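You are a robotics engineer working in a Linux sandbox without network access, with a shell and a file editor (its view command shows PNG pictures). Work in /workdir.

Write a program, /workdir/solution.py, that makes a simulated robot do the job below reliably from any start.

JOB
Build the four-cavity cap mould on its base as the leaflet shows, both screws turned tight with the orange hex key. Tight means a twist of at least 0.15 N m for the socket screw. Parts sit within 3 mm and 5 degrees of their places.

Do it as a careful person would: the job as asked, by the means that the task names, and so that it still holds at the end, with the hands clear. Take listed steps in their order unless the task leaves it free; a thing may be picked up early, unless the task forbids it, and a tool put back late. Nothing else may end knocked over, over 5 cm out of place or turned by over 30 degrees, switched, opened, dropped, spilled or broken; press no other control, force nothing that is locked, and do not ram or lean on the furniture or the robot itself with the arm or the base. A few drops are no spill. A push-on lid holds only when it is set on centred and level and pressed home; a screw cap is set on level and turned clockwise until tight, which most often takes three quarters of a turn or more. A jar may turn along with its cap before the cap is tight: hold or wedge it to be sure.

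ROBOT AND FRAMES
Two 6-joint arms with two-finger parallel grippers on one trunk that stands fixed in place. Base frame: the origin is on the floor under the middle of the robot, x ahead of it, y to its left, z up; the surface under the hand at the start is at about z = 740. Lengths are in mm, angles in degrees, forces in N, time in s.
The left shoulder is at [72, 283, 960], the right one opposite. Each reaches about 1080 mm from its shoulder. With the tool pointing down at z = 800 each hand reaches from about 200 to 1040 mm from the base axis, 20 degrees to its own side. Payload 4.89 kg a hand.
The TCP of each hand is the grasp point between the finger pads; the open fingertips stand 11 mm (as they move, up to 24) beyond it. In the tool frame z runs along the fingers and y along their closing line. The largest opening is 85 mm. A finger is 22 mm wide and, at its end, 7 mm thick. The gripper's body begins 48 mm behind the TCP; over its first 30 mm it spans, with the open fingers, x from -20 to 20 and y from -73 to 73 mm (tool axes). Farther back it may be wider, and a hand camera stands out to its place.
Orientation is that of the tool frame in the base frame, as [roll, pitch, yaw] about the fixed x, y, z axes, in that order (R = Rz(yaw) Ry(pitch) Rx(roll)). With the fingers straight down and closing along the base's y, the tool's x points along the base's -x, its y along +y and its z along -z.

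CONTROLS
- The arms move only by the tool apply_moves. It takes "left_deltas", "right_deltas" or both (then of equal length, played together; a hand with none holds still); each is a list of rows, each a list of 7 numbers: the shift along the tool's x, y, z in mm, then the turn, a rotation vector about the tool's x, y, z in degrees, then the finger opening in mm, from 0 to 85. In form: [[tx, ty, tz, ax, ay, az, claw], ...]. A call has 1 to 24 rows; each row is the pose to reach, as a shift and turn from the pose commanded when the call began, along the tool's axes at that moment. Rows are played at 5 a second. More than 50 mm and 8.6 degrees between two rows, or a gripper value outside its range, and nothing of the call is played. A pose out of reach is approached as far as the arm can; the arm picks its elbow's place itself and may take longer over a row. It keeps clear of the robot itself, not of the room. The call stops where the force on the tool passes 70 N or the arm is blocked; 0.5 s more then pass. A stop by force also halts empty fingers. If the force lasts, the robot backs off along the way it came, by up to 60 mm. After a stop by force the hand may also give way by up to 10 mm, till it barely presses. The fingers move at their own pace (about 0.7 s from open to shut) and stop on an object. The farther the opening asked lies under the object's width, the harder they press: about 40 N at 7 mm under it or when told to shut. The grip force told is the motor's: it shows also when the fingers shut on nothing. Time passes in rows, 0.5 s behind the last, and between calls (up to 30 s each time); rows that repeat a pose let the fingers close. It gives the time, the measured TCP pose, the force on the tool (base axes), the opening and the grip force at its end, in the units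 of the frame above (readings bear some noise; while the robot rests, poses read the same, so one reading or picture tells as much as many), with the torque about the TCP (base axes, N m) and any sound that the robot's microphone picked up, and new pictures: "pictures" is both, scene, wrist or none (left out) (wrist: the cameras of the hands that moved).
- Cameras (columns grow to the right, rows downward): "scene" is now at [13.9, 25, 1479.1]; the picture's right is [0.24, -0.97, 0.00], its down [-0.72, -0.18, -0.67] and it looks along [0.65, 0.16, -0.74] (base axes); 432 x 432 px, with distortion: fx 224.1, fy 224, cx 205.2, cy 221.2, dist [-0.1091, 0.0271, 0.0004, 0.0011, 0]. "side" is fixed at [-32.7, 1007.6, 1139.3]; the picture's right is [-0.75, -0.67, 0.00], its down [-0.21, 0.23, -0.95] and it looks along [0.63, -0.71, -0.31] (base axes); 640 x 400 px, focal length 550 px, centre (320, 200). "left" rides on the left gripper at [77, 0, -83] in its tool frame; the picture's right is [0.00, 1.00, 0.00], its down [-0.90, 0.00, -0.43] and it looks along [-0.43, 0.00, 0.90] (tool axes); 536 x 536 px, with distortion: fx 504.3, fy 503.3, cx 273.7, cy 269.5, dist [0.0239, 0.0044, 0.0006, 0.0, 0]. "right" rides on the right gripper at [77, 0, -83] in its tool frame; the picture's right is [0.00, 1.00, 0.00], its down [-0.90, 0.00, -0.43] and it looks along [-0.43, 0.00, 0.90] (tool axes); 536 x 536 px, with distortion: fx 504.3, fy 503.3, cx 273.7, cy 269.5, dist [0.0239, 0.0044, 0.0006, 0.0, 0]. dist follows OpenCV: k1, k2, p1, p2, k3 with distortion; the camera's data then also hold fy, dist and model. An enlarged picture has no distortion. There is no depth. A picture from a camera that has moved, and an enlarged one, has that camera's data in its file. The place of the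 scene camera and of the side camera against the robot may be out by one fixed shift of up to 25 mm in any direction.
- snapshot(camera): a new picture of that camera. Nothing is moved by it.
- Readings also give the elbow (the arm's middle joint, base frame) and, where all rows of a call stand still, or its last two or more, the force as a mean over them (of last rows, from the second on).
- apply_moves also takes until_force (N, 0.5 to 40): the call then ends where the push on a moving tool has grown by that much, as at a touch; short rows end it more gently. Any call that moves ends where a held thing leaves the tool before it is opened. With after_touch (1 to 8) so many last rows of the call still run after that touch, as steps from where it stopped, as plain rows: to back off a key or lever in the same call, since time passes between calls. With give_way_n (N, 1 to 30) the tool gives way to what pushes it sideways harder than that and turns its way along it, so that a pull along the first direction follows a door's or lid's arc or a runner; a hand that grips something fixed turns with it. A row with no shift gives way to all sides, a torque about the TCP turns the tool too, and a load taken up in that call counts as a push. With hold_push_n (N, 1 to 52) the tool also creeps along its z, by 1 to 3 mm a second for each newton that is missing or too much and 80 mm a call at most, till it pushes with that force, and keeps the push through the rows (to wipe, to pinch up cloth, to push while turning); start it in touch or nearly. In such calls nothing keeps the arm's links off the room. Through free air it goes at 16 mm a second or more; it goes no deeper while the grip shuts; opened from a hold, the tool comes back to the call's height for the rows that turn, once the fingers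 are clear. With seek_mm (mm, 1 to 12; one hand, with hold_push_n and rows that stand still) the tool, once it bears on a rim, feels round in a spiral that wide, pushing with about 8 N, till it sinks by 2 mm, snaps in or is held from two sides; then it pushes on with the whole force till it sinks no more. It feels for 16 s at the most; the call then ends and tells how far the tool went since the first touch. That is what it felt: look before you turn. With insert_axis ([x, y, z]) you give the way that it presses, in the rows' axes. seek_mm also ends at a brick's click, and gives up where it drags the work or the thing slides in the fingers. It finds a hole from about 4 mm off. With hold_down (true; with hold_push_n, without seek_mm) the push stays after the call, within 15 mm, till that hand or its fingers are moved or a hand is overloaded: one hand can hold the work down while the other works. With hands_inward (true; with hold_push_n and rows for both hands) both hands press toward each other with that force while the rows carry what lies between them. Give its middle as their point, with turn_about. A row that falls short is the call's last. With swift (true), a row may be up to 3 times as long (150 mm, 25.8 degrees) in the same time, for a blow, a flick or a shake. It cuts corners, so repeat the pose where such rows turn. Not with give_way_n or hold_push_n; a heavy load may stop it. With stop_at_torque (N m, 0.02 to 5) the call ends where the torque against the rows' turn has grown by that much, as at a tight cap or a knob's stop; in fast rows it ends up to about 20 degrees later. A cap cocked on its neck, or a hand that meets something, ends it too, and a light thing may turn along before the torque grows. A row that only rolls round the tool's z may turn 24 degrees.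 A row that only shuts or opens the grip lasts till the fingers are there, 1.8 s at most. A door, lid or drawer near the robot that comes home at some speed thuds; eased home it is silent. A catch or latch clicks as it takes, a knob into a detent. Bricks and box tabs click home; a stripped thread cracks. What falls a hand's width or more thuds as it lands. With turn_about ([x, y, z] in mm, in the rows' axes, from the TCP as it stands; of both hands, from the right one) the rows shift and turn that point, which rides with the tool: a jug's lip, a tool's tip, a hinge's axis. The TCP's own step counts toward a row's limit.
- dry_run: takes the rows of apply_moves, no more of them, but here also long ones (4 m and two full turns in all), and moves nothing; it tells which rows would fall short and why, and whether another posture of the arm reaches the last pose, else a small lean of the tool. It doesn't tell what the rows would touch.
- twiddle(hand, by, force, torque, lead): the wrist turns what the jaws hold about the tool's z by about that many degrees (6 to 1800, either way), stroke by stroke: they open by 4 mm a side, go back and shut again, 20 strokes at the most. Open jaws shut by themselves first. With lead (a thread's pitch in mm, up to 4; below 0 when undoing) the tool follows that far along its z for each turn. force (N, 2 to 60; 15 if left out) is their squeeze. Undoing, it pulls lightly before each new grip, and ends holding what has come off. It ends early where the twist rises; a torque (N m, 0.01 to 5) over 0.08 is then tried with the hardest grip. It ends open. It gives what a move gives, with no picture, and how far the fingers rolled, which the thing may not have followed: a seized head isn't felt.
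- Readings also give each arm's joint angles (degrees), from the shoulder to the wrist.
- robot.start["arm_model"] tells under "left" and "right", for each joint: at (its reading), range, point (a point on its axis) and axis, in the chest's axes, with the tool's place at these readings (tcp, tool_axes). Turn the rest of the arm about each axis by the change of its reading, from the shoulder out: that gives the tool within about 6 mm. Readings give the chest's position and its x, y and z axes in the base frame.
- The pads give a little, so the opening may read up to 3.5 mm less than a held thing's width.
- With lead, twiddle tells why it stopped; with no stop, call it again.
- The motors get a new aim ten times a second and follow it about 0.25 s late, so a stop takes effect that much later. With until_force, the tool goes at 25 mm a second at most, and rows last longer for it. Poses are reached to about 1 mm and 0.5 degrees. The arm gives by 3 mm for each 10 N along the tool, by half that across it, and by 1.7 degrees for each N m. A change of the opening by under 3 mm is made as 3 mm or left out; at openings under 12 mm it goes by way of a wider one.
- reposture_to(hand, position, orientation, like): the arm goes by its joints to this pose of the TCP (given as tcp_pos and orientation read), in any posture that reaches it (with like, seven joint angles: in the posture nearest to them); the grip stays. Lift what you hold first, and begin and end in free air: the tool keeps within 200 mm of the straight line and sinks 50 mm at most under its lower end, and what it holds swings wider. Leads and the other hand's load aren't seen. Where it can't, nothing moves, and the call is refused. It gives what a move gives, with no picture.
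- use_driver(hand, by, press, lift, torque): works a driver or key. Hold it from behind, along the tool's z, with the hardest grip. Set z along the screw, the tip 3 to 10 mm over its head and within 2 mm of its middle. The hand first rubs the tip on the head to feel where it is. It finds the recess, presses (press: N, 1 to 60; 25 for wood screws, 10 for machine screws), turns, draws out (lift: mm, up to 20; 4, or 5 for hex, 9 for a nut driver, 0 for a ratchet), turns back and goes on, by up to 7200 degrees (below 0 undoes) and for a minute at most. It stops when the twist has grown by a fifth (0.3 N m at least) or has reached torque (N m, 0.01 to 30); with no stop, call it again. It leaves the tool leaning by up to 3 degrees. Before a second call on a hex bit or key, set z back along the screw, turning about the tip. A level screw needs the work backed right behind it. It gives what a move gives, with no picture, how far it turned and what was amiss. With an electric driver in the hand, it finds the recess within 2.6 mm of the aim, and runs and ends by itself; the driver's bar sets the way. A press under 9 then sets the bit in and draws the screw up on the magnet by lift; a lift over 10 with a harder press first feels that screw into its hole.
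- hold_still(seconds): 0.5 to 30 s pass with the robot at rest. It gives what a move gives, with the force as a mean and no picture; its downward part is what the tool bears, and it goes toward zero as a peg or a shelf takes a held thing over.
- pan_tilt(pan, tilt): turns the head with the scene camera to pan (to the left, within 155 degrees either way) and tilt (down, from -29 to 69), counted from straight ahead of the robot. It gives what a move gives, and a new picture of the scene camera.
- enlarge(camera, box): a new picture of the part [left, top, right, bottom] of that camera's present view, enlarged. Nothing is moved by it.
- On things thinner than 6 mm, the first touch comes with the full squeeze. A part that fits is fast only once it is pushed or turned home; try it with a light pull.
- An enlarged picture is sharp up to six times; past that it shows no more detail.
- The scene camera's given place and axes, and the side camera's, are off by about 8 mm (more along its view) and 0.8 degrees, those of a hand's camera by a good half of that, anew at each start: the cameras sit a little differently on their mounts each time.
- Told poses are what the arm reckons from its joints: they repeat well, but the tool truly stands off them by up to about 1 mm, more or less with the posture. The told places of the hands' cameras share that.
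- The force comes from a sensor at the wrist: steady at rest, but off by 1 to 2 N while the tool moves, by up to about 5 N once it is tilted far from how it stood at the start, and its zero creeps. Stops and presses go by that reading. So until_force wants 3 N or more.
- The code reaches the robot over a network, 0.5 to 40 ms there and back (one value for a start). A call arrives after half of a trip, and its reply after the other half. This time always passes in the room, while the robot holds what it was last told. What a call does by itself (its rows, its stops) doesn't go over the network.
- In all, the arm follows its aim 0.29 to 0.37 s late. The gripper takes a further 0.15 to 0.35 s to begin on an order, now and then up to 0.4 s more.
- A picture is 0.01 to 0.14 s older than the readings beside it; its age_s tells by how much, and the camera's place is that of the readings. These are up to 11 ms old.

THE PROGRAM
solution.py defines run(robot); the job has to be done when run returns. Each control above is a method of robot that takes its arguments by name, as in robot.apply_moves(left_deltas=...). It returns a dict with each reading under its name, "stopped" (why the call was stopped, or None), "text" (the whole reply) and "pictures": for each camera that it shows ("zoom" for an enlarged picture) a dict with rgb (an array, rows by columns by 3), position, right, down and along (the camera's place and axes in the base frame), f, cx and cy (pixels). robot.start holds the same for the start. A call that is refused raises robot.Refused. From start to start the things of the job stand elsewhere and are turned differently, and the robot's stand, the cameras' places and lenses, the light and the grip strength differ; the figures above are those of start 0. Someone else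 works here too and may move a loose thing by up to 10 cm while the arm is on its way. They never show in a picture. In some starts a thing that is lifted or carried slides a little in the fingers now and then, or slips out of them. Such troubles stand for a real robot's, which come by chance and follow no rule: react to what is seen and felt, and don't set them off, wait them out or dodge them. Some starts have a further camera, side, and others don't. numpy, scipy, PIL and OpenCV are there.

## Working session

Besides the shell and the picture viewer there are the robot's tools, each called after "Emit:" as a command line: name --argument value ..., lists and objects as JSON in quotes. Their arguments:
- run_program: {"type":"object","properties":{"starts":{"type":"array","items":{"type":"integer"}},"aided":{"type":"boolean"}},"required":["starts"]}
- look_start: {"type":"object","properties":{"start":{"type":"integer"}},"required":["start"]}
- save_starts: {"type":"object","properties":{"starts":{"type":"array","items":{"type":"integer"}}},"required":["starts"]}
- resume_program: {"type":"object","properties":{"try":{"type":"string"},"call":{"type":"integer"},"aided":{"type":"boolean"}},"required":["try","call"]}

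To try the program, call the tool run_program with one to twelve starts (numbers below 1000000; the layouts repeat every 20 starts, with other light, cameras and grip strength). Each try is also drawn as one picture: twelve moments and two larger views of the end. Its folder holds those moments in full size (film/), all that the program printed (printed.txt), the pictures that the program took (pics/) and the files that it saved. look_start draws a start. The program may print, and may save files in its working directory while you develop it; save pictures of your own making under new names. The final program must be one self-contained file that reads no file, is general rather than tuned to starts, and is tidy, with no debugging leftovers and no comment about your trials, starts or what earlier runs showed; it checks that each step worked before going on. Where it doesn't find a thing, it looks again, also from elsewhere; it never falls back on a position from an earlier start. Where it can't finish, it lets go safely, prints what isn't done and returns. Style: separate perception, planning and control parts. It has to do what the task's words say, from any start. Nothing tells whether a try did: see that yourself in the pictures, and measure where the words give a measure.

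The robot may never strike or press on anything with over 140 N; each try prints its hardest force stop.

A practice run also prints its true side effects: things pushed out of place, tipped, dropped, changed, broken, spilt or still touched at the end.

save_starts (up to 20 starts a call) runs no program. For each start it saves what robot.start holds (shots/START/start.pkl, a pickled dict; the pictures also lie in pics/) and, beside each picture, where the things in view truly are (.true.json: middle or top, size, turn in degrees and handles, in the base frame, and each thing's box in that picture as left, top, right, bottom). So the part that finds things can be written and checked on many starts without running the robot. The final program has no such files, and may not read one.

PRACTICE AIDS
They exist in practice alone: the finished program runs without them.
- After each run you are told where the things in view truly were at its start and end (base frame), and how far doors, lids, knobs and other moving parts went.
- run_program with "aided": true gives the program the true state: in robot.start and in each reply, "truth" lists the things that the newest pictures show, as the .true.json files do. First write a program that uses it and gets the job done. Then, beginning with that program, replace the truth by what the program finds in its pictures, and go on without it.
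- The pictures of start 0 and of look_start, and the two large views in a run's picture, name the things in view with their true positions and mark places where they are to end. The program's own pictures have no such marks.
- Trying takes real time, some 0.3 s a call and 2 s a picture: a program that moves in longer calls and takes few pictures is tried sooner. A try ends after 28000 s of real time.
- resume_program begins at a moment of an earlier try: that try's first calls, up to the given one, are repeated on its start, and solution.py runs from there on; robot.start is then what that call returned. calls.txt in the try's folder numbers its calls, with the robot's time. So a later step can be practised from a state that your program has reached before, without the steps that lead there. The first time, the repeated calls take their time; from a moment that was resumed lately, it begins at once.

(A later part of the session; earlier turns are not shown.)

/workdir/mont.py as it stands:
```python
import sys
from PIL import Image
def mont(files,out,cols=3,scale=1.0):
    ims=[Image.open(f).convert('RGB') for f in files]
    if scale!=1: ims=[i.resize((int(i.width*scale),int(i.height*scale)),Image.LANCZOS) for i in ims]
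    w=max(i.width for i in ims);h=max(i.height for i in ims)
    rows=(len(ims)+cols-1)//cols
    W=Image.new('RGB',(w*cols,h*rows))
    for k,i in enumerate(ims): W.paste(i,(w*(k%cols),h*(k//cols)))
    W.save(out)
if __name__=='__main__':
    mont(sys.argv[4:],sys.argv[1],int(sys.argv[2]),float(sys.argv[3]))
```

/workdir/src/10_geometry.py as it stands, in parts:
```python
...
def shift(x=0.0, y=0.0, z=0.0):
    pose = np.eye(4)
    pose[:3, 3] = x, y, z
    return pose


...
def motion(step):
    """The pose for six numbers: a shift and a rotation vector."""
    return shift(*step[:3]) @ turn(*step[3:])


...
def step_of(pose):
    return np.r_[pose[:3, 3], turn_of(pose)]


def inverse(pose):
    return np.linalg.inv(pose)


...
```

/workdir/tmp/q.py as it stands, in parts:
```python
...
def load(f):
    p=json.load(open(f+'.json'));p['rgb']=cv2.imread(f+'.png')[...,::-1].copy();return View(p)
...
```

```bash
cd /workdir && cat lib0.py && cat vis0.py && cat tmp/ik.py
```

```text
import numpy as np, pickle, time
from scipy.spatial.transform import Rotation as Rot
def down(psi, tilt=0.0):
    """tool pointing down, camera looks toward heading psi; tilt>0 leans the tool so the camera looks more straight down"""
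    R0=np.array([[-1,0,0],[0,1,0],[0,0,-1.]])
    return Rot.from_euler('z',psi,degrees=True).as_matrix()@R0@Rot.from_euler('y',tilt,degrees=True).as_matrix()
class Arm:
    def __init__(s,robot,side,st):
        s.r=robot;s.side=side;s.st=st;s.claw=85.
    @property
    def p(s): return np.array(s.st['last'][s.side+'_tcp_pos'],float)
    @property
    def R(s): return Rot.from_euler('xyz',s.st['last'][s.side+'_orientation'],degrees=True).as_matrix()
    @property
    def F(s): return np.array(s.st['last'][s.side+'_force'],float)
    @property
    def T(s): return np.array(s.st['last'][s.side+'_wrist_torque'],float)
    @property
    def w(s): return s.st['last'][s.side+'_grip_width']
    def play(s,rows,**k):
        r=s.r.apply_moves(**{s.side+'_deltas':[[float(x) for x in row] for row in rows]},**k)
        s.st['last']=r
        return r
    def move(s,p,R=None,claw=None,step=45.,turn=8.,rest=0,**k):
        if claw is not None: s.claw=claw
        if R is None: R=s.R
        for _ in range(5):
            d=s.R.T@(np.array(p,float)-s.p); a=Rot.from_matrix(s.R.T@R).as_rotvec(degrees=True)
            n=int(max(1,np.ceil(np.linalg.norm(d)/step),np.ceil(np.linalg.norm(a)/turn)))
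            m=min(n,24-rest)
            rows=[[*(d*(i+1)/n),*(a*(i+1)/n),s.claw] for i in range(m)]
            if m==n: rows+= [rows[-1]]*rest
            r=s.play(rows,**k)
            if m==n or r['stopped']: break
        return r
    def grip(s,claw):
        s.claw=claw
        return s.play([[0,0,0,0,0,0,claw]])
    def say(s,tag=''):
        l=s.st['last']
        print(tag,'t',l['time'],s.p,l[s.side+'_orientation'],'F',s.F,'T',s.T,'w',s.w,l[s.side+'_gripper_force'],l['stopped'] or '')
    def snap(s):
        return s.r.snapshot(camera=s.side)['pictures'][s.side]
    def zoom(s,box):
        return s.r.enlarge(camera=s.side,box=[int(b) for b in box])['pictures']['zoom']
def arms(robot):
    st={'last':robot.start}
    return Arm(robot,'left',st),Arm(robot,'right',st)
np.set_printoptions(precision=2,suppress=True,linewidth=150)
def extra(r):
    return ' | '.join(l for l in r['text'].split('\n') if not l.startswith(('left_','right_','chest','head','time','left joints','right joints')))
def _say(s,tag=''):
    l=s.st['last']; e=extra(l).replace('the force on the tool changed by as much as was asked; the commanded pose now lies on the row\'s line, as far along as the tool got','touch')
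    print(tag,'t',l['time'],s.p,l[s.side+'_orientation'],'F',s.F,'T',s.T,'w',s.w,e)
Arm.say=_say
C=np.array([453.9,211.4]);E=np.array([np.cos(np.radians(89.4)),np.sin(np.radians(89.4))]);RB=down(89.4)
def pick(L,x,y,z,psi,op,hi=880):
    L.move([*L.p[:2],hi]);L.move([x,y,hi],down(psi),claw=op);L.move([x,y,z+8],down(psi),step=25);L.move([x,y,z],down(psi));L.grip(0);L.say('grip');z=L.p[2]
    L.move([x,y,hi],down(psi),step=25);return z
def put(L,p,z,seek=4,push=15,R=RB):
    L.move([*p,L.p[2]],R);L.move([*p,z+4],R,step=25)
    L.move([*p,z-2],R,step=1.5,until_force=5);L.say(' touch')
    L.play([[0,0,0,0,0,0,L.claw]]*4,hold_push_n=push,seek_mm=seek);L.say(' seek')
from vis0 import View,fitcircle
CORR=np.array([3.76,3.39,-7.43,0.38,0.37,-0.26])
def zoomat(L,c,rad):
    Rc=L.R@np.c_[[0,1,0],[-.9017,0,-.4325],[-.4325,0,.9017]]
    v=View(dict(rgb=None,f=507,cx=273.5,cy=269.7,right=Rc[:,0],down=Rc[:,1],along=Rc[:,2],position=L.p+L.R@[77,0,-83]),CORR)
    uv=v.proj(c); s=max(45,rad*507/np.linalg.norm(v.c-c))
    return View(L.zoom(np.clip([*(uv-s),*(uv+s)],0,536)),CORR)
def locate(L,x,y,z,r,psi,dz=70):
    L.move([*L.p[:2],max(L.p[2],900)]);L.move([x,y,900],down(psi));L.move([x,y,z+dz],down(psi),rest=1)
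    v=zoomat(L,np.array([x,y,z]),r+10);f=fitcircle([v],[x,y,z,r],1.5,z);print('fit',f);return f[:2]+[0,.5]
import numpy as np, cv2, pickle
from scipy.spatial.transform import Rotation as Rot
from scipy.optimize import least_squares
class View:
    def __init__(s,p,corr=None):
        s.raw=p; s.rgb=p['rgb']
        s.K=np.array([[p['f'],0,p['cx']],[0,p.get('fy',p['f']),p['cy']],[0,0,1.]])
        s.dist=np.array(p.get('dist',np.zeros(5)),float)
        R=np.c_[p['right'],p['down'],p['along']]
        u,_,v=np.linalg.svd(R); s.R0=u@v; s.c0=np.array(p['position'],float)
        s.set(np.zeros(6) if corr is None else corr)
    def set(s,corr):
        s.c=s.c0+s.R0@corr[:3]; s.R=s.R0@Rot.from_rotvec(corr[3:6],degrees=True).as_matrix(); return s
    def proj(s,P):
        q=(np.asarray(P,float)-s.c)@s.R
        x=q[...,0]/q[...,2];y=q[...,1]/q[...,2];r2=x*x+y*y
        k1,k2,p1,p2,k3=s.dist;g=1+r2*(k1+r2*(k2+r2*k3))
        xd=x*g+2*p1*x*y+p2*(r2+2*x*x);yd=y*g+p1*(r2+2*y*y)+2*p2*x*y
        return np.stack([s.K[0,0]*xd+s.K[0,2]-.5,s.K[1,1]*yd+s.K[1,2]-.5],-1)
    def back(s,uv,z):
        n=cv2.undistortPoints(np.array(uv,float).reshape(-1,1,2)+.5,s.K,s.dist).reshape(-1,2)
        d=np.c_[n,np.ones(len(n))]@s.R.T
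        return s.c+d*((z-s.c[2])/d[:,2])[:,None]
    def ortho(s,c,yaw,hx,hy,res):
        a=np.radians(yaw);ex=np.array([np.cos(a),np.sin(a),0]);ey=np.array([-np.sin(a),np.cos(a),0])
        X,Y=np.meshgrid(np.arange(-hx,hx+1e-6,res),np.arange(hy,-hy-1e-6,-res))
        uv=s.proj(np.array(c)+X[...,None]*ex+Y[...,None]*ey).astype(np.float32)
        return cv2.remap(s.rgb,uv[...,0],uv[...,1],cv2.INTER_CUBIC)
def sample(img,uv):
    uv=uv.astype(np.float32)
    return cv2.remap(img,uv[...,0],uv[...,1],cv2.INTER_LINEAR,borderMode=cv2.BORDER_REPLICATE)
def circ(x,n=90):
    a=np.arange(n)*2*np.pi/n; d=np.c_[np.cos(a),np.sin(a),0*a]
    return x[:3]+x[3]*d,d
def fitcircle(views,x,band,zprior=None):
    x=np.array(x,float)
    ims=[cv2.GaussianBlur(v.rgb.astype(np.float32),(0,0),1) for v in views]
    for b in [band,band,band*.6,band*.4,.3,.3]:
        P,d=circ(x); t=np.linspace(-b,b,41); obs=[]
        for v,im in zip(views,ims):
            s=sample(im,v.proj(P[:,None]+d[:,None]*t[:,None])); g=np.linalg.norm(np.gradient(s,axis=1),axis=2)
            obs.append(v.proj(P+d*t[g.argmax(1)][:,None]))
        def res(x):
            return np.concatenate([np.linalg.norm(v.back(o,x[2])[:,:2]-x[:2],axis=1)-x[3] for v,o in zip(views,obs)]+([[100*(x[2]-zprior)]] if zprior else []))
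        s=least_squares(res,x,loss='cauchy',f_scale=b/4); x=s.x
    return np.r_[x,np.median(abs(s.fun))]
def radial(v,c,rmax):
    im=cv2.GaussianBlur(v.rgb.astype(np.float32),(0,0),.8)
    P,d=circ(np.r_[c[:3],0]); t=np.arange(1,rmax,.05)
    g=np.linalg.norm(np.gradient(sample(im,v.proj(P[:,None]+d[:,None]*t[:,None])),axis=1),axis=2).mean(0)
    return [(round(float(t[i]),2),round(float(g[i]),1)) for i in range(2,len(t)-2) if g[i]==g[max(0,i-5):i+6].max() and g[i]>.8]
exec(open('/workdir/src/10_geometry.py').read())
@dataclass(frozen=True)
class Posture:
    side: str
    flipped: bool=False
    def solve(self, tool):
        out = 1.0 if self.side == "left" else -1.0
        root = np.array([60.0, 420.0*out, 960.0])
        wrist = tool[:3, 3] - 242.0 * tool[:3, 2] - root
        spread = length(wrist[:2])
        if spread < 150: return None
        azimuth = np.arctan2(wrist[1], wrist[0]) + out*np.arcsin(134.0 / spread)
        ahead = np.array([np.cos(azimuth), np.sin(azimuth), 0.0])
        across = np.cross(UP, ahead)
        sign = -1.0 if self.flipped else 1.0
        link = sign * unit(np.cross(tool[:3, 2], across))
        x, z = (wrist - 100.0*link) @ ahead, (wrist - 100.0*link)[2]
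        c = (x*x + z*z - 425**2 - 392**2) / (2*425*392)
        if abs(c) >= 1: return None
        elbow = np.arccos(c)
        shoulder = np.arctan2(x, z) - np.arctan2(392*np.sin(elbow), 425 + 392*c)
        pitch = shoulder + elbow + np.arctan2(link[2], link @ ahead)
        yaw = sign*np.arccos(out*tool[:3, 2] @ across)
        roll = out*np.arctan2(link @ -tool[:3, 1], link @ -tool[:3, 0])
        q = np.degrees([-out*azimuth, shoulder, 0, elbow, pitch, yaw, roll])
        q[4] = (q[4] + 76) % 360 - 76
        return q
np.set_printoptions(precision=1,suppress=True)
def P(p,o):
    T=shift(*p);T[:3,:3]=Rotation.from_euler('xyz',o,degrees=True).as_matrix();return T
print(Posture('left').solve(P([639.9, 336.0, 986.2],[180,0,180])),[-5.0, 14.4, 0.0, 97.1, 111.5, 90.0, -5.0])
print(Posture('right').solve(P([612.3, -184.3, 1089.5],[180,0,180])),[10.2, 13.0, 0.0, 83.2, 96.3, 90.0, 10.2])
print(Posture('left').solve(P([486.4, 212.1, 865.6],[179.9, -24.9, -179.8])),[7.8, 19.9, 0.0, 106.5, 101.7, 86.7, 7.3])
print(Posture('left',True).solve(P([379.8,480.5,900.3],[-179.8, 0.0, 96.8])),[-34.9, 11.4, 0.0, 115.4, -53.4, -90.1, 61.8])
print(Posture('right').solve(P([449.9, -449.7, 1079.9],[179.8, 0.2, 180.0])),[-24.6, -16.8, 0.0, 113.3, 96.6, 89.7, -24.6])
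```

View /workdir/start0/pics/000_scene.png

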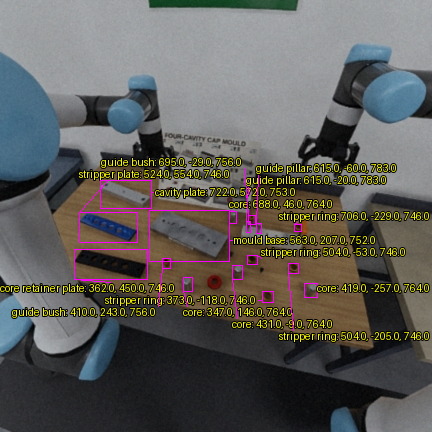

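```bash
cd /workdir && cat solution.py && ls runs/016_start20 runs/016_start20/pics runs/004_start1/pics | head -120 && cat shots/0/pics/*scene.true.json | head -60; python3 mont.py tmp/a.png 4 0.8 runs/016_start20/pics/*left.png runs/016_start20/pics/*right.png
```

```text
import sys; sys.path.insert(0,'/workdir')
from lib0 import *
def run(robot):
    L,Rr=arms(robot);out=[];t=time.time()
    def aim(A,c,tilt,h=510):
        R=down(0,tilt)
        along=R@np.array([-.4325,0,.9017]); campos=R@np.array([77,0,-83.])
        A.move(np.array([*c,740])-along*h/-along[2]-campos,R,rest=1)
        p=dict(A.snap());p['side']=A.side;p['tcp']=A.p;p['R']=A.R;p['q']=A.st['last'][A.side+'_joint angles'];out.append(p)
        if extra(A.st['last']):A.say()
    L.move([450,560,1140])
    for c,tl in [((620,-60),12),((330,-60),25),((360,-320),25),((620,-320),12)]: aim(Rr,c,tl)
    Rr.move([400,-600,1100],down(0))
    for c,tl in [((360,620),25),((620,600),12),((620,260),12),((330,260),25)]: aim(L,c,tl)
    pickle.dump(out,open('survey.pkl','wb'));print(t%10000,time.time()-t)
runs/004_start1/pics:
000_left.json
000_left.png
000_right.json
000_right.png
000_scene.json
000_scene.png
000_side.json
000_side.png
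006_left.json
006_left.png
007_zoom.json
007_zoom.png
012_left.json
012_left.png
013_zoom.json
013_zoom.png
018_left.json
018_left.png
019_zoom.json
019_zoom.png
024_left.json
024_left.png
025_zoom.json
025_zoom.png
029_left.json
029_left.png
030_zoom.json
030_zoom.png
035_left.json
035_left.png
036_zoom.json
036_zoom.png
041_left.json
041_left.png
042_zoom.json
042_zoom.png
047_left.json
047_left.png
048_zoom.json
048_zoom.png
052_left.json
052_left.png
053_zoom.json
053_zoom.png
058_left.json
058_left.png
059_zoom.json
059_zoom.png
064_left.json
064_left.png
065_zoom.json
065_zoom.png
067_left.json
067_left.png
068_zoom.json
068_zoom.png
073_left.json
073_left.png
074_zoom.json
074_zoom.png
079_left.json
079_left.png
080_zoom.json
080_zoom.png
082_left.json
082_left.png
083_zoom.json
083_zoom.png
088_left.json
088_left.png
089_zoom.json
089_zoom.png
091_left.json
091_left.png
092_zoom.json
092_zoom.png
095_left.json
095_left.png
096_zoom.json
096_zoom.png
100_left.json
100_left.png
101_zoom.json
101_zoom.png
106_left.json
106_left.png
107_zoom.json
107_zoom.png
112_left.json
112_left.png
113_zoom.json
113_zoom.png
118_left.json
118_left.png
123_zoom.json
123_zoom.png
125_zoom.json
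125_zoom.png
130_left.json
130_left.png
134_zoom.json
134_zoom.png
136_zoom.json
136_zoom.png
141_left.json
141_left.png
146_zoom.json
146_zoom.png
148_zoom.json
148_zoom.png
152_zoom.json
152_zoom.png
155_zoom.json
155_zoom.png
159_left.json
159_left.png
164_zoom.json
164_zoom.png
166_zoom.json
{"time_s": 0.0, "things": [{"name": "mould base", "centre": [563.0, 207.0, 752.0], "size": [300.0, 110.0, 25.0], "yaw": -105.0, "tilt": 0, "foot_top_z": [740.0, 765.0], "box": [149, 210, 229, 261]}, {"name": "core retainer plate", "centre": [362.0, 450.0, 746.0], "size": [268.0, 56.0, 12.0], "yaw": -89.0, "tilt": 0, "foot_top_z": [740.0, 752.0], "box": [74, 249, 147, 279]}, {"name": "stripper plate", "centre": [524.0, 554.0, 746.0], "size": [268.0, 56.0, 12.0], "yaw": -99.0, "tilt": 0, "foot_top_z": [740.0, 752.0], "box": [79, 212, 137, 242]}, {"name": "cavity plate", "centre": [722.0, 572.0, 753.0], "size": [268.0, 56.0, 26.0], "yaw": 76.0, "tilt": 0, "foot_top_z": [740.0, 766.0], "box": [100, 180, 151, 208]}, {"name": "core", "centre": [688.0, 46.0, 764.0], "size": [30.0, 30.0, 48.0], "yaw": 9.0, "tilt": 0, "foot_top_z": [740.0, 788.0], "box": [229, 211, 236, 223]}, {"name": "stripper ring", "centre": [373.0, -118.0, 746.0], "size": [33.0, 33.0, 12.0], "yaw": 98.0, "tilt": 0, "foot_top_z": [740.0, 752.0], "box": [262, 291, 273, 302]}, {"name": "core", "centre": [347.0, 146.0, 764.0], "size": [30.0, 30.0, 48.0], "yaw": -172.0, "tilt": 0, "foot_top_z": [740.0, 788.0], "box": [183, 277, 192, 291]}, {"name": "stripper ring", "centre": [706.0, -229.0, 746.0], "size": [33.0, 33.0, 12.0], "yaw": -107.0, "tilt": 0, "foot_top_z": [740.0, 752.0], "box": [294, 224, 301, 231]}, {"name": "core", "centre": [431.0, -9.0, 764.0], "size": [30.0, 30.0, 48.0], "yaw": 103.0, "tilt": 0, "foot_top_z":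 [740.0, 788.0], "box": [232, 265, 242, 279]}, {"name": "stripper ring", "centre": [504.0, -53.0, 746.0], "size": [33.0, 33.0, 12.0], "yaw": -118.0, "tilt": 0, "foot_top_z": [740.0, 752.0], "box": [247, 255, 257, 264]}, {"name": "core", "centre": [419.0, -257.0, 764.0], "size": [30.0, 30.0, 48.0], "yaw": 45.0, "tilt": 0, "foot_top_z": [740.0, 788.0], "box": [304, 283, 317, 297]}, {"name": "stripper ring", "centre": [504.0, -205.0, 746.0], "size": [33.0, 33.0, 12.0], "yaw": -47.0, "tilt": 0, "foot_top_z": [740.0, 752.0], "box": [288, 263, 298, 273]}, {"name": "guide pillar", "centre": [615.0, -20.0, 783.0], "size": [12.0, 12.0, 77.0], "yaw": -90.0, "tilt": 0, "foot_top_z": [745.0, 822.0], "box": [246, 221, 250, 232]}, {"name": "guide bush", "centre": [410.0, 243.0, 756.0], "size": [24.0, 25.0, 32.0], "yaw": 140.0, "tilt": 0, "foot_top_z": [740.0, 772.0], "box": [162, 258, 170, 268]}, {"name": "guide pillar", "centre": [615.0, -60.0, 783.0], "size": [12.0, 12.0, 77.0], "yaw": -90.0, "tilt": 0, "foot_top_z": [745.0, 822.0], "box": [256, 223, 261, 233]}, {"name": "guide bush", "centre": [695.0, -29.0, 756.0], "size": [24.0, 25.0, 32.0], "yaw": 23.0, "tilt": 0, "foot_top_z": [740.0, 772.0], "box": [248, 215, 255, 224]}]}
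```

View /workdir/tmp/a.png

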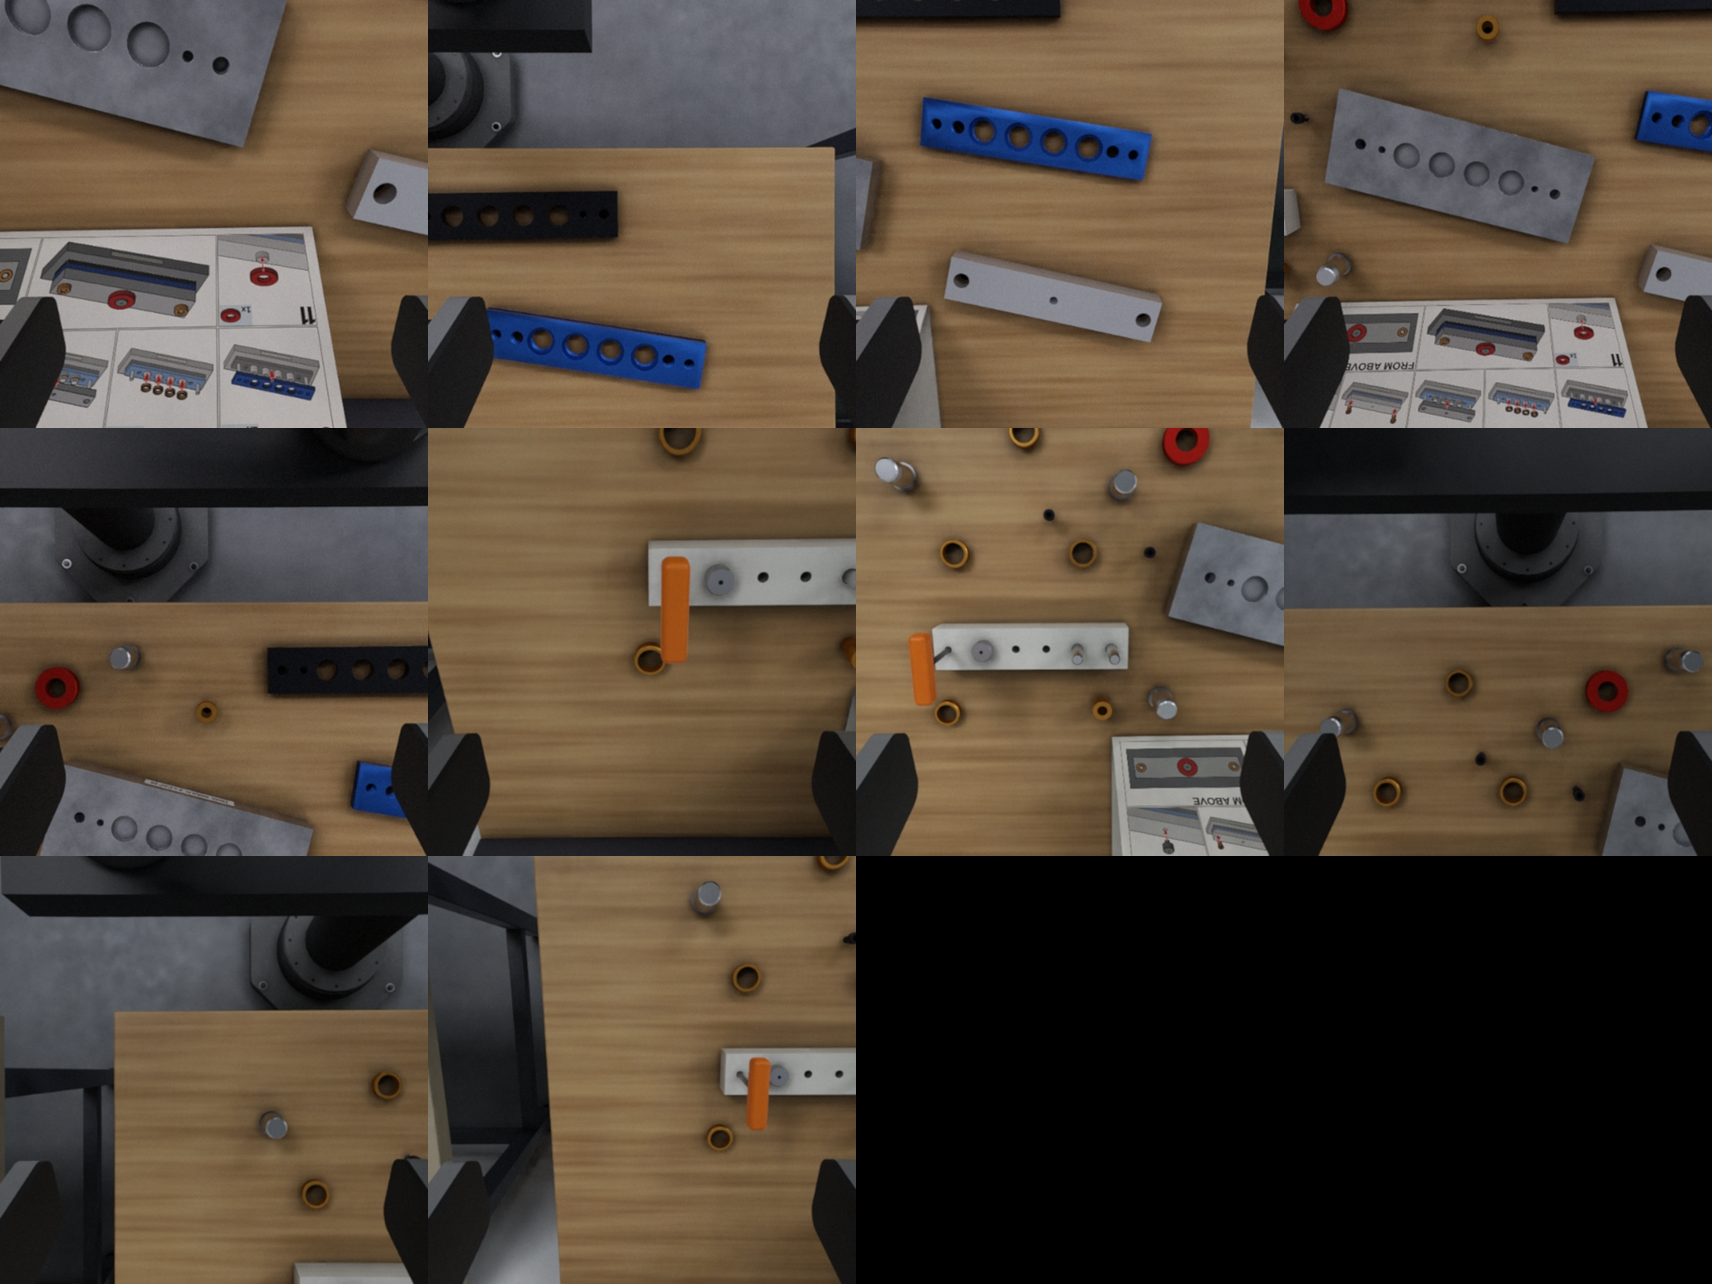

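```bash
cd /workdir && tail -n 30 runs/011_start1/printed.txt | cut -c1-260; echo; tail -n 22 runs/012_start1/printed.txt | cut -c1-260; cat > solution.py <<'E'
import sys; sys.path.insert(0,'/workdir')
exec(open('/workdir/src/10_geometry.py').read())
np.set_printoptions(precision=2,suppress=True,linewidth=150)
def P(r):
    T=shift(*r['left_tcp_pos']);T[:3,:3]=Rotation.from_euler('xyz',r['left_orientation'],degrees=True).as_matrix();return T
def run(robot):
    cmd=P(robot.start); rng=np.random.default_rng(0)
    def go(step,n,rest=0,**k):
        nonlocal cmd
        step=np.array(step,float)
        rows=[[*map(float,step*(i+1)/n),85.] for i in range(n)];rows+=[rows[-1]]*rest
        r=robot.apply_moves(left_deltas=rows,**k);cmd=cmd@motion(step)
        print(step,n,rest,k,'err',step_of(inverse(cmd)@P(r)),r['time'])
    go([150,0,0,0,0,0],4);go([0]*6,1)
    go([0,100,0,0,0,40],5,1);go([0]*6,1)
    go([0,0,30,0,0,0],1,1)
    go([0.4,0,0,0,0,0],1,1);go([0.4,0,0,0,0,0],1,1);go([0.4,0,0,0,0,0],1,1)
    go([0.3,0.3,10,0,0,0],1,1)
    go([0,0,20,0,0,0],10,0,until_force=6)
    go([0,0,-30,0,0,0],1,1)
    go([0,0,20,0,0,0],5,0,until_force=6)
    go([0,0,-30,0,0,0],1,1)
    go([0,0,20,0,0,0],20,0,until_force=6)
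    go([0,0,0,0,0,-120],15,1)
    go([0,0,5,0,0,0.2],1,1)
    go([0,0,5,0,0,0.2],1,1)
    go([100,50,-50,0,0,60],3,1,swift=True);go([0]*6,1)
    print(robot.start['pictures']['left'].keys(), robot.start['arm_model']['left'])
E
```

```text
touch t 351.5 [448.1 166.  931.1] [-177.7, -0.7, -13.3] F [ 0.   0.  -0.4] T [0.01 0.01 0.01] w 18.1 left hand out of reach, approached as far as the arm can: row 4 (row 4: joint 6 at its end (1 is at the shoulder); short by 3.0 mm and 1.0 degrees)
turn t 352.4 [448.6 163.7 930.7] [-177.3, -0.4, -13.3] F [ 0.5  0.6 -0.3] T [-0.07  0.09  0.02] w 18.1 left hand out of reach, approached as far as the arm can: row 1 (row 1: joint 6 at its end (1 is at the shoulder); short by 0.0 mm and 3.0 degrees)
turn t 353.2 [448.  162.4 930.5] [-177.3, -0.4, -13.3] F [ 0.1  1.3 -0.3] T [-0.17  0.04  0.01] w 18.1 left hand out of reach, approached as far as the arm can: row 1 (row 1: joint 6 at its end (1 is at the shoulder); short by 0.0 mm and 4.0 degrees)
turn t 354.0 [447.5 161.3 930.5] [-177.3, -0.4, -13.8] F [ 0.   0.8 -0.7] T [-0.09  0.04  0.01] w 18.1 left hand out of reach, approached as far as the arm can: row 1 (row 1: joint 6 at its end (1 is at the shoulder); short by 0.0 mm and 4.0 degrees)
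turn t 354.9 [447.5 161.3 930.5] [-177.3, -0.4, -13.8] F [-0.1  0.9 -0.6] T [-0.11  0.01  0.01] w 18.1 left hand out of reach, approached as far as the arm can: row 1 (row 1: joint 6 at its end (1 is at the shoulder); short by 0.0 mm and 12.0 degrees)
out t 357.0 [446.9 160.9 942.3] [-177.4, -0.4, -13.8] F [ 1.   0.3 -0.9] T [-0.03  0.14  0.  ] w 18.1 
back t 361.5 [447.1 161.5 942. ] [-178.2, 2.0, -74.3] F [ 0.1  0.7 -0.4] T [-0.09  0.03  0.01] w 17.6 
touch t 371.2 [449.7 219.  924.1] [-178.2, 2.0, -74.4] F [-0.2  0.3  0.3] T [ 0.01 -0.01  0.01] w 17.6 stopped in row 19 (left hand): touch
51.43276929855347

touch t 352.3 [454.7 302.6 905.5] [-179.9, 0.2, -49.8] F [0.5 1.3 0.3] T [-0.13  0.08  0.02] w 18.1 stopped in row 7 (left hand): touch
turn t 354.1 [454.8 303.  905.4] [179.8, 0.0, -74.0] F [-0.6  0.6  8.3] T [-0.01  0.26  0.01] w 18.1 
turn t 356.0 [455.  302.5 905.4] [179.5, 0.1, -98.0] F [-1.7  0.2  7.7] T [-0.14  0.3   0.01] w 18.1 
turn t 357.8 [453.9 302.5 905.4] [179.8, 0.1, -122.0] F [-1.9  0.5  8.4] T [-0.16  0.32  0.  ] w 18.1 
turn t 362.5 [454.3 304.  901. ] [179.9, -0.2, 9.6] F [-0.4  1.1  4.3] T [-0.09  0.07  0.03] w 18.1 
out t 363.8 [454.2 304.1 910.2] [179.9, -0.2, 9.9] F [ 0.3  0.3 -0.6] T [-0.03  0.05  0.  ] w 18.1 
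back t 367.4 [454.8 303.2 910.2] [180.0, 0.1, -50.2] F [ 0.4  0.3 -0.7] T [-0.02  0.07  0.  ] w 17.6 
touch t 369.9 [454.7 302.9 901. ] [-180.0, 0.1, -49.9] F [0.3 0.6 1.1] T [-0.09  0.04  0.02] w 17.6 stopped in row 9 (left hand): touch
59.09945583343506
```

Emit:
run_program --starts '[1]'

```text
start 1: the program ran to its end; ended at 29 s after 19 calls; force stops 0; side effects: none; picture: runs/017_start1/film.png
truly, at the start (base frame, mm): mould base middle [453.0, 212.0, 752.0], turned -90.0 degrees; core retainer plate middle [269.0, 523.0, 746.0], turned 97.0 degrees; stripper plate middle [394.0, 550.0, 746.0], turned -88.0 degrees; cavity plate middle [629.0, 508.0, 753.0], turned -165.0 degrees; core middle [293.0, 287.0, 764.0], turned 48.0 degrees; stripper ring middle [566.0, 224.0, 746.0], turned -103.0 degrees; core middle [306.0, -164.0, 764.0], turned -10.0 degrees; stripper ring middle [267.0, 177.0, 746.0], turned 39.0 degrees; core middle [374.0, 29.0, 764.0], turned 84.0 degrees; stripper ring middle [337.0, 98.0, 746.0], turned -6.0 degrees; core middle [588.0, -155.0, 764.0], turned 157.0 degrees; stripper ring middle [428.0, -66.0, 746.0], turned -27.0 degrees; guide pillar middle [516.0, -31.0, 783.0], turned -93.0 degrees; guide bush middle [272.0, -116.0, 756.0], turned 71.0 degrees; guide pillar middle [514.0, -71.0, 783.0], turned -93.0 degrees; guide bush middle [227.0, -194.0, 756.0], turned 86.0 degrees
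truly, at the end (base frame, mm): mould base middle [453.0, 212.0, 752.0], turned -90.0 degrees; core retainer plate middle [269.0, 523.0, 746.0], turned 97.0 degrees; stripper plate middle [394.0, 550.0, 746.0], turned -88.0 degrees; cavity plate middle [629.0, 508.0, 753.0], turned -165.0 degrees; core middle [293.0, 287.0, 764.0], turned 48.0 degrees; stripper ring middle [566.0, 224.0, 746.0], turned -103.0 degrees; core middle [306.0, -164.0, 764.0], turned -10.0 degrees; stripper ring middle [267.0, 177.0, 746.0], turned 39.0 degrees; core middle [374.0, 29.0, 764.0], turned 84.0 degrees; stripper ring middle [337.0, 98.0, 746.0], turned -6.0 degrees; core middle [588.0, -155.0, 764.0], turned 157.0 degrees; stripper ring middle [428.0, -66.0, 746.0], turned -27.0 degrees; guide pillar middle [516.0, -31.0, 783.0], turned -93.0 degrees; guide bush middle [272.0, -116.0, 756.0], turned 71.0 degrees; guide pillar middle [514.0, -71.0, 783.0], turned -93.0 degrees; guide bush middle [227.0, -194.0, 756.0], turned 86.0 degrees
[150.   0.   0.   0.   0.   0.] 4 0 {} err [-0.3 -0.5  0.5  0.  -0.2 -0. ] 1.4
[0. 0. 0. 0. 0. 0.] 1 0 {} err [-0.2 -0.6  0.3  0.  -0.   0. ] 2.3
[  0. 100.   0.   0.   0.  40.] 5 1 {} err [ 0.21  0.09  0.3  -0.1  -0.3  -0.  ] 4.1
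[0. 0. 0. 0. 0. 0.] 1 0 {} err [ 0.15 -0.13  0.3  -0.1  -0.3  -0.  ] 5.0
[ 0.  0. 30.  0.  0.  0.] 1 1 {} err [-0.08  0.06 -0.1  -0.1  -0.3  -0.  ] 6.0
[0.4 0.  0.  0.  0.  0. ] 1 1 {} err [-0.41  0.14  0.   -0.1  -0.3  -0.  ] 7.0
[0.4 0.  0.  0.  0.  0. ] 1 1 {} err [-0.81  0.14  0.   -0.1  -0.3  -0.  ] 8.1
[0.4 0.  0.  0.  0.  0. ] 1 1 {} err [ 0.39 -0.29  0.   -0.1  -0.3  -0.  ] 9.1
[ 0.3  0.3 10.   0.   0.   0. ] 1 1 {} err [-0.18 -0.75 -0.3  -0.1  -0.3  -0.  ] 10.1
[ 0.  0. 20.  0.  0.  0.] 10 0 {'until_force': 6} err [ 0.22  0.35  0.4  -0.1  -0.3  -0.  ] 12.8
[  0.   0. -30.   0.   0.   0.] 1 1 {} err [ 0.19 -0.15 -0.1  -0.1  -0.2  -0.  ] 13.8
[ 0.  0. 20.  0.  0.  0.] 5 0 {'until_force': 6} err [ 0.05 -0.16  0.3  -0.   -0.2   0.  ] 15.4
[  0.   0. -30.   0.   0.   0.] 1 1 {} err [ 0.2  -0.29  0.   -0.1  -0.2  -0.  ] 16.5
[ 0.  0. 20.  0.  0.  0.] 20 0 {'until_force': 6} err [ 0.11 -0.09 -0.3  -0.   -0.2   0.  ] 21.1
[   0.    0.    0.    0.    0. -120.] 15 1 {} err [-0.06  0.26  0.2   0.2   0.2   0.1 ] 24.9
[0.  0.  5.  0.  0.  0.2] 1 1 {} err [ 0.04  0.24  0.5   0.2   0.2  -0.1 ] 26.0
[0.  0.  5.  0.  0.  0.2] 1 1 {} err [-0.08  0.16 -0.1   0.2   0.2  -0.3 ] 27.0
[100.  50. -50.   0.   0.  60.] 3 1 {'swift': True} err [ 0.09  0.07  0.3   0.    0.   -0.  ] 28.4
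[0. 0. 0. 0. 0. 0.] 1 0 {} err [ 0.09  0.07  0.3   0.    0.   -0.1 ] 29.3
dict_keys(['position', 'right', 'down', 'along', 'f', 'cx', 'cy', 'fy', 'dist', 'model', 'age_s', 'rgb']) {'at': [-12.63, -2.71, 0.0, 102.31, 99.65, 89.99, -12.64], 'range': [[-170.0, 170.0], [-95.0, 112.0], [0.0, 0.0], [2.0, 164.0], [-66.0, 273.0], [-170.0, 170.0], [-175.0, 175.0]], 'point': [[60.0, 420.0, 0.0], [90.2, 285.3, 0.0], [90.2, 285.3, 0.0], [41.9, 408.8, 424.5], [419.1, 493.3, 359.1], [446.9, 369.4, 359.1], [544.5, 391.3, 259.2]], 'axis': [[0.0, 0.0, -1.0], [-0.2187, 0.9758, 0.0], [0.0, 0.0, 0.0], [-0.2187, 0.9758, 0.0], [0.2187, -0.9758, 0.0], [0.9758, 0.2187, 0.0007], [-0.0008, 0.0, 1.0]], 'slides': [False, False, False, False, False, False, False], 'tcp': [544.6, 391.3, 117.1], 'tool_axes': [[-1.0, 0.0001, -0.0008], [0.0001, 1.0, 0.0], [0.0008, 0.0, -1.0]]}
```

```bash
cd /workdir
python3 - <<'E'
import pickle,numpy as np,cv2
d=pickle.load(open('runs/004_start1/views.pkl','rb'))
print(type(d),len(d))
items=list(d.items()) if isinstance(d,dict) else [(p.get('tag'),p) for p in d]
print([k for k,_ in items]); print(items[0][1].keys())
ims=[cv2.putText(cv2.resize(p['rgb'][...,::-1].copy(),(268,268)),str(k),(4,14),0,.5,(0,255,255)) for k,p in items if not str(k).endswith('_full')]
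while len(ims)%7: ims.append(np.zeros_like(ims[0]))
cv2.imwrite('tmp/a.png',np.vstack([np.hstack(ims[i:i+7]) for i in range(0,len(ims),7)]))
d=pickle.load(open('runs/003_start1/views.pkl','rb'));print(len(d),d[0].keys())
E
```

```text
<class 'list'> 56
['core_full', 'core', 'core_full', 'core', 'ring_full', 'ring', 'ring_full', 'ring', 'bush_full', 'bush', 'bush_full', 'bush', 'red_full', 'red', 'red_full', 'red', 'screw_full', 'screw', 'screw_full', 'screw', 'pillar_full', 'pillar', 'pillar_full', 'pillar', 'sprue_full', 'sprue', 'sprue_full', 'sprue', 'sprue_full', 'sprue', 'key_full', 'key', 'key_full', 'key', 'key_full', 'key', 'holder_full', 'holder', 'holder_full', 'holder', 'holder_full', 'holder', 'retainer_full', 'retainer', 'retainer', 'stripper_full', 'stripper', 'stripper', 'cavity_full', 'cavity', 'cavity', 'cavity', 'cavity', 'base_full', 'base', 'base']
dict_keys(['position', 'right', 'down', 'along', 'f', 'cx', 'cy', 'fy', 'dist', 'model', 'age_s', 'rgb', 'tcp', 'R', 'tag', 'c'])
10 dict_keys(['position', 'right', 'down', 'along', 'f', 'cx', 'cy', 'fy', 'dist', 'model', 'age_s', 'rgb', 'tcp', 'R', 'tag', 'q'])
```

View /workdir/tmp/a.png

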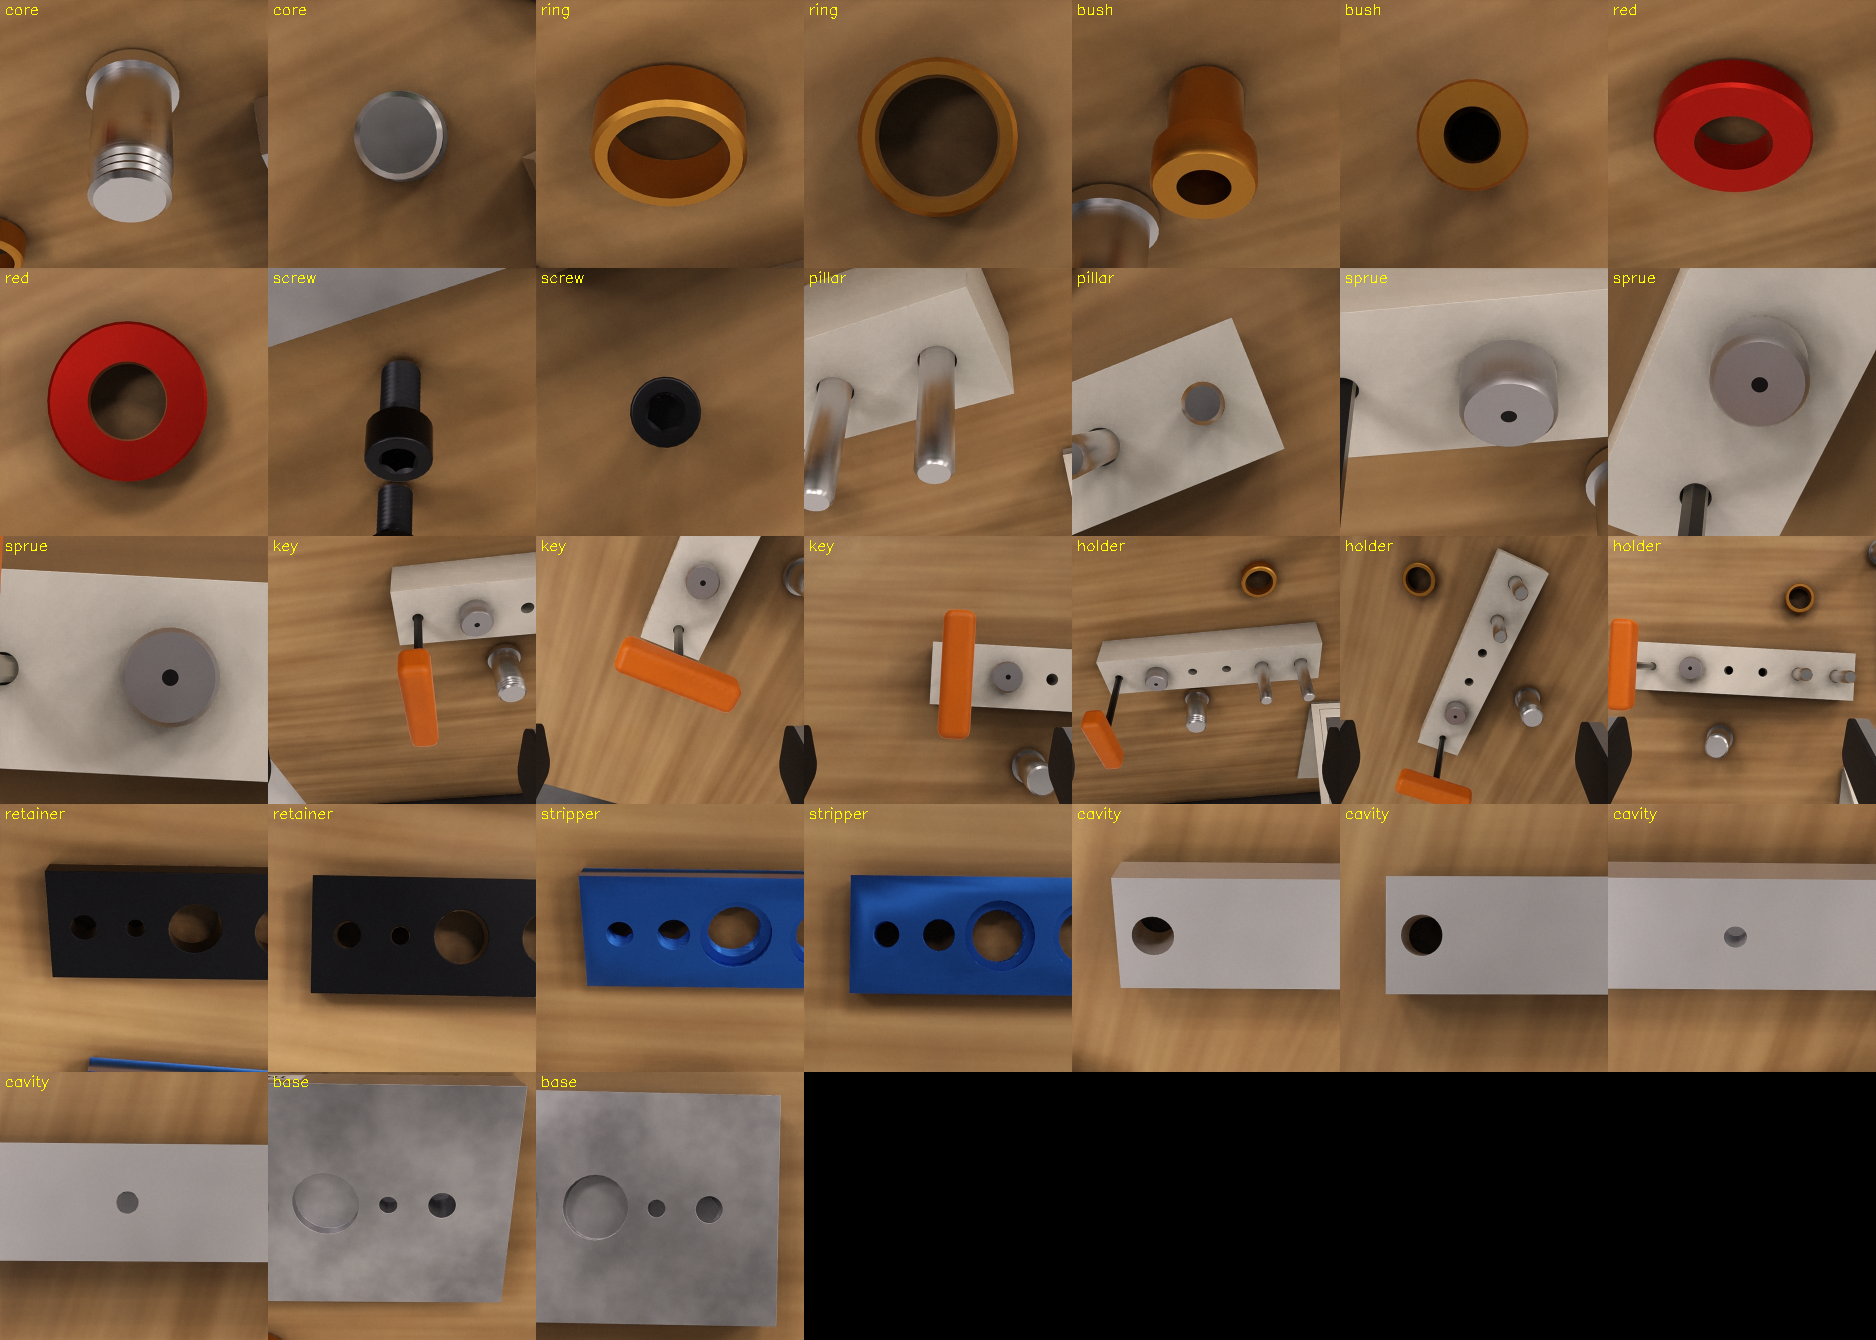

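```bash
cd /workdir && python3 - <<'E'
import pickle,numpy as np,glob
from scipy.spatial.transform import Rotation as Rot
np.set_printoptions(precision=2,suppress=True,linewidth=150)
def an(d,name):
    A=np.vstack([np.c_[np.eye(3),p['R']] for p in d]);b=np.concatenate([np.array(p['position'])-p['tcp']-p['R']@[77,0,-83] for p in d])
    x=np.linalg.lstsq(np.r_[A,.05*np.eye(6)],np.r_[b,np.zeros(6)],rcond=None)[0]
    N=np.c_[[0,1,0],[-.9017,0,-.4325],[-.4325,0,.9017]]
    rv=np.array([Rot.from_matrix(np.c_[p['right'],p['down'],p['along']]@(p['R']@N).T).as_rotvec(degrees=True) for p in d])
    print(name,x,'rms',np.std(A@x-b).round(2),'mean',b.reshape(-1,3).mean(0),'rot',rv.mean(0),rv.std(0))
an(pickle.load(open('runs/003_start1/views.pkl','rb')),'003');an(pickle.load(open('runs/004_start1/views.pkl','rb')),'004')
for f in sorted(glob.glob('runs/016*/survey.pkl')):
    d=pickle.load(open(f,'rb'));an(d[:4],f[5:16]+'R');an(d[4:],f[5:16]+'L')
print({k:v for k,v in d[0].items() if k!='rgb'})
E
for r in 005 007 008 009 010 013 014 015; do echo $r $(ls runs/${r}_start1/pics | grep png | grep -v 000_); done
```

```text
003 [ 0.02 -0.54  0.68 -0.12 -0.06  0.58] rms 0.17 mean [-0.   -0.54  0.1 ] rot [ 0.06  0.07 -0.02] [0.09 0.1  0.03]
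004 [-0.06 -0.45  0.12 -0.12  0.   -0.1 ] rms 0.18 mean [ 0.04 -0.49  0.2 ] rot [ 0.11  0.14 -0.03] [0.06 0.05 0.03]
016_start20R [-0.63 -0.26 -1.26  0.15  0.48 -0.65] rms 0.2 mean [-0.56  0.21 -0.6 ] rot [0.   0.1  0.08] [0.03 0.04 0.01]
016_start20L [ 0.03  0.29 -0.11  0.02  0.17 -0.33] rms 0.16 mean [0.11 0.46 0.2 ] rot [-0.01  0.11  0.07] [0.04 0.04 0.03]
016_start22R [-1.2  -0.42 -1.68 -0.13  0.26 -0.77] rms 0.2 mean [-0.83 -0.15 -1.  ] rot [ 0.01  0.05 -0.01] [0.03 0.03 0.03]
016_start22L [ 0.41  0.28 -0.09  0.52  0.42 -0.08] rms 0.18 mean [-0.05  0.7   0.16] rot [0.   0.03 0.01] [0.05 0.02 0.04]
016_start27R [ 0.05  0.03 -0.39 -0.2  -0.84  0.31] rms 0.14 mean [ 0.14 -0.81 -0.75] rot [-0.03  0.14 -0.02] [0.04 0.02 0.02]
016_start27L [ 0.59  0.08  0.21  0.86 -0.26  0.33] rms 0.11 mean [-0.32 -0.17  0.16] rot [-0.02  0.15 -0.04] [0.03 0.03 0.02]
016_start28R [ 0.37  0.44 -0.3  -0.27  0.26  0.34] rms 0.15 mean [ 0.52  0.7  -0.71] rot [-0.    0.08 -0.03] [0.01 0.03 0.04]
016_start28L [ 0.07  0.22 -0.44 -0.18 -0.38 -0.7 ] rms 0.18 mean [ 0.46 -0.16  0.16] rot [-0.    0.08 -0.02] [0.03 0.03 0.03]
016_start29R [-1.9  -0.4  -1.88 -0.85 -0.04 -1.48] rms 0.14 mean [-0.63 -0.44 -0.75] rot [-0.08  0.19  0.02] [0.03 0.02 0.02]
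016_start29L [0.58 0.16 0.28 0.52 0.23 0.48] rms 0.11 mean [-0.06  0.39 -0.01] rot [-0.1   0.15  0.02] [0.01 0.03 0.02]
016_start39R [ 0.46 -0.46 -0.99  0.35 -0.43 -0.03] rms 0.11 mean [ 0.13 -0.89 -0.86] rot [0.03 0.15 0.  ] [0.02 0.01 0.03]
016_start39L [-0.52 -0.12  1.19 -0.59 -0.03  0.94] rms 0.06 mean [-0.26 -0.15  0.12] rot [0.01 0.19 0.01] [0.02 0.02 0.01]
{'position': array([ 496.4,  -60.7, 1249.3]), 'right': array([-0.,  1., -0.]), 'down': array([0.97, 0.  , 0.23]), 'along': array([ 0.23, -0.  , -0.97]), 'f': 504.3, 'cx': 273.7, 'cy': 269.5, 'fy': 503.3, 'dist': array([0.02, 0.  , 0.  , 0.  , 0.  ]), 'model': 'radial', 'age_s': 0.024, 'side': 'right', 'tcp': array([ 554.4,  -59.7, 1153.1]), 'R': array([[-0.98, -0.  , -0.21],
       [-0.  ,  1.  , -0.  ],
       [ 0.21, -0.  , -0.98]]), 'q': [21.7, 21.0, 0.0, 61.3, 71.2, 85.7, 21.2]}
005 010_left.png 015_left.png 019_left.png 022_left.png 026_left.png 029_left.png 033_left.png 037_left.png
007 099_left.png 107_left.png 109_left.png 111_left.png 114_left.png 117_left.png
008 116_left.png 125_zoom.png 133_left.png 136_zoom.png 139_zoom.png 142_zoom.png 146_zoom.png 154_left.png 158_zoom.png 160_zoom.png 163_zoom.png
009 168_left.png 172_zoom.png 174_left.png 177_zoom.png 180_left.png
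010 182_left.png 183_zoom.png 188_zoom.png 193_zoom.png 197_zoom.png 214_zoom.png
013 245_zoom.png 263_zoom.png 288_left.png
014 301_left.png 314_left.png 326_left.png 339_left.png 346_left.png 355_left.png 360_left.png
015 373_left.png 386_left.png 399_left.png 416_left.png 421_left.png
```

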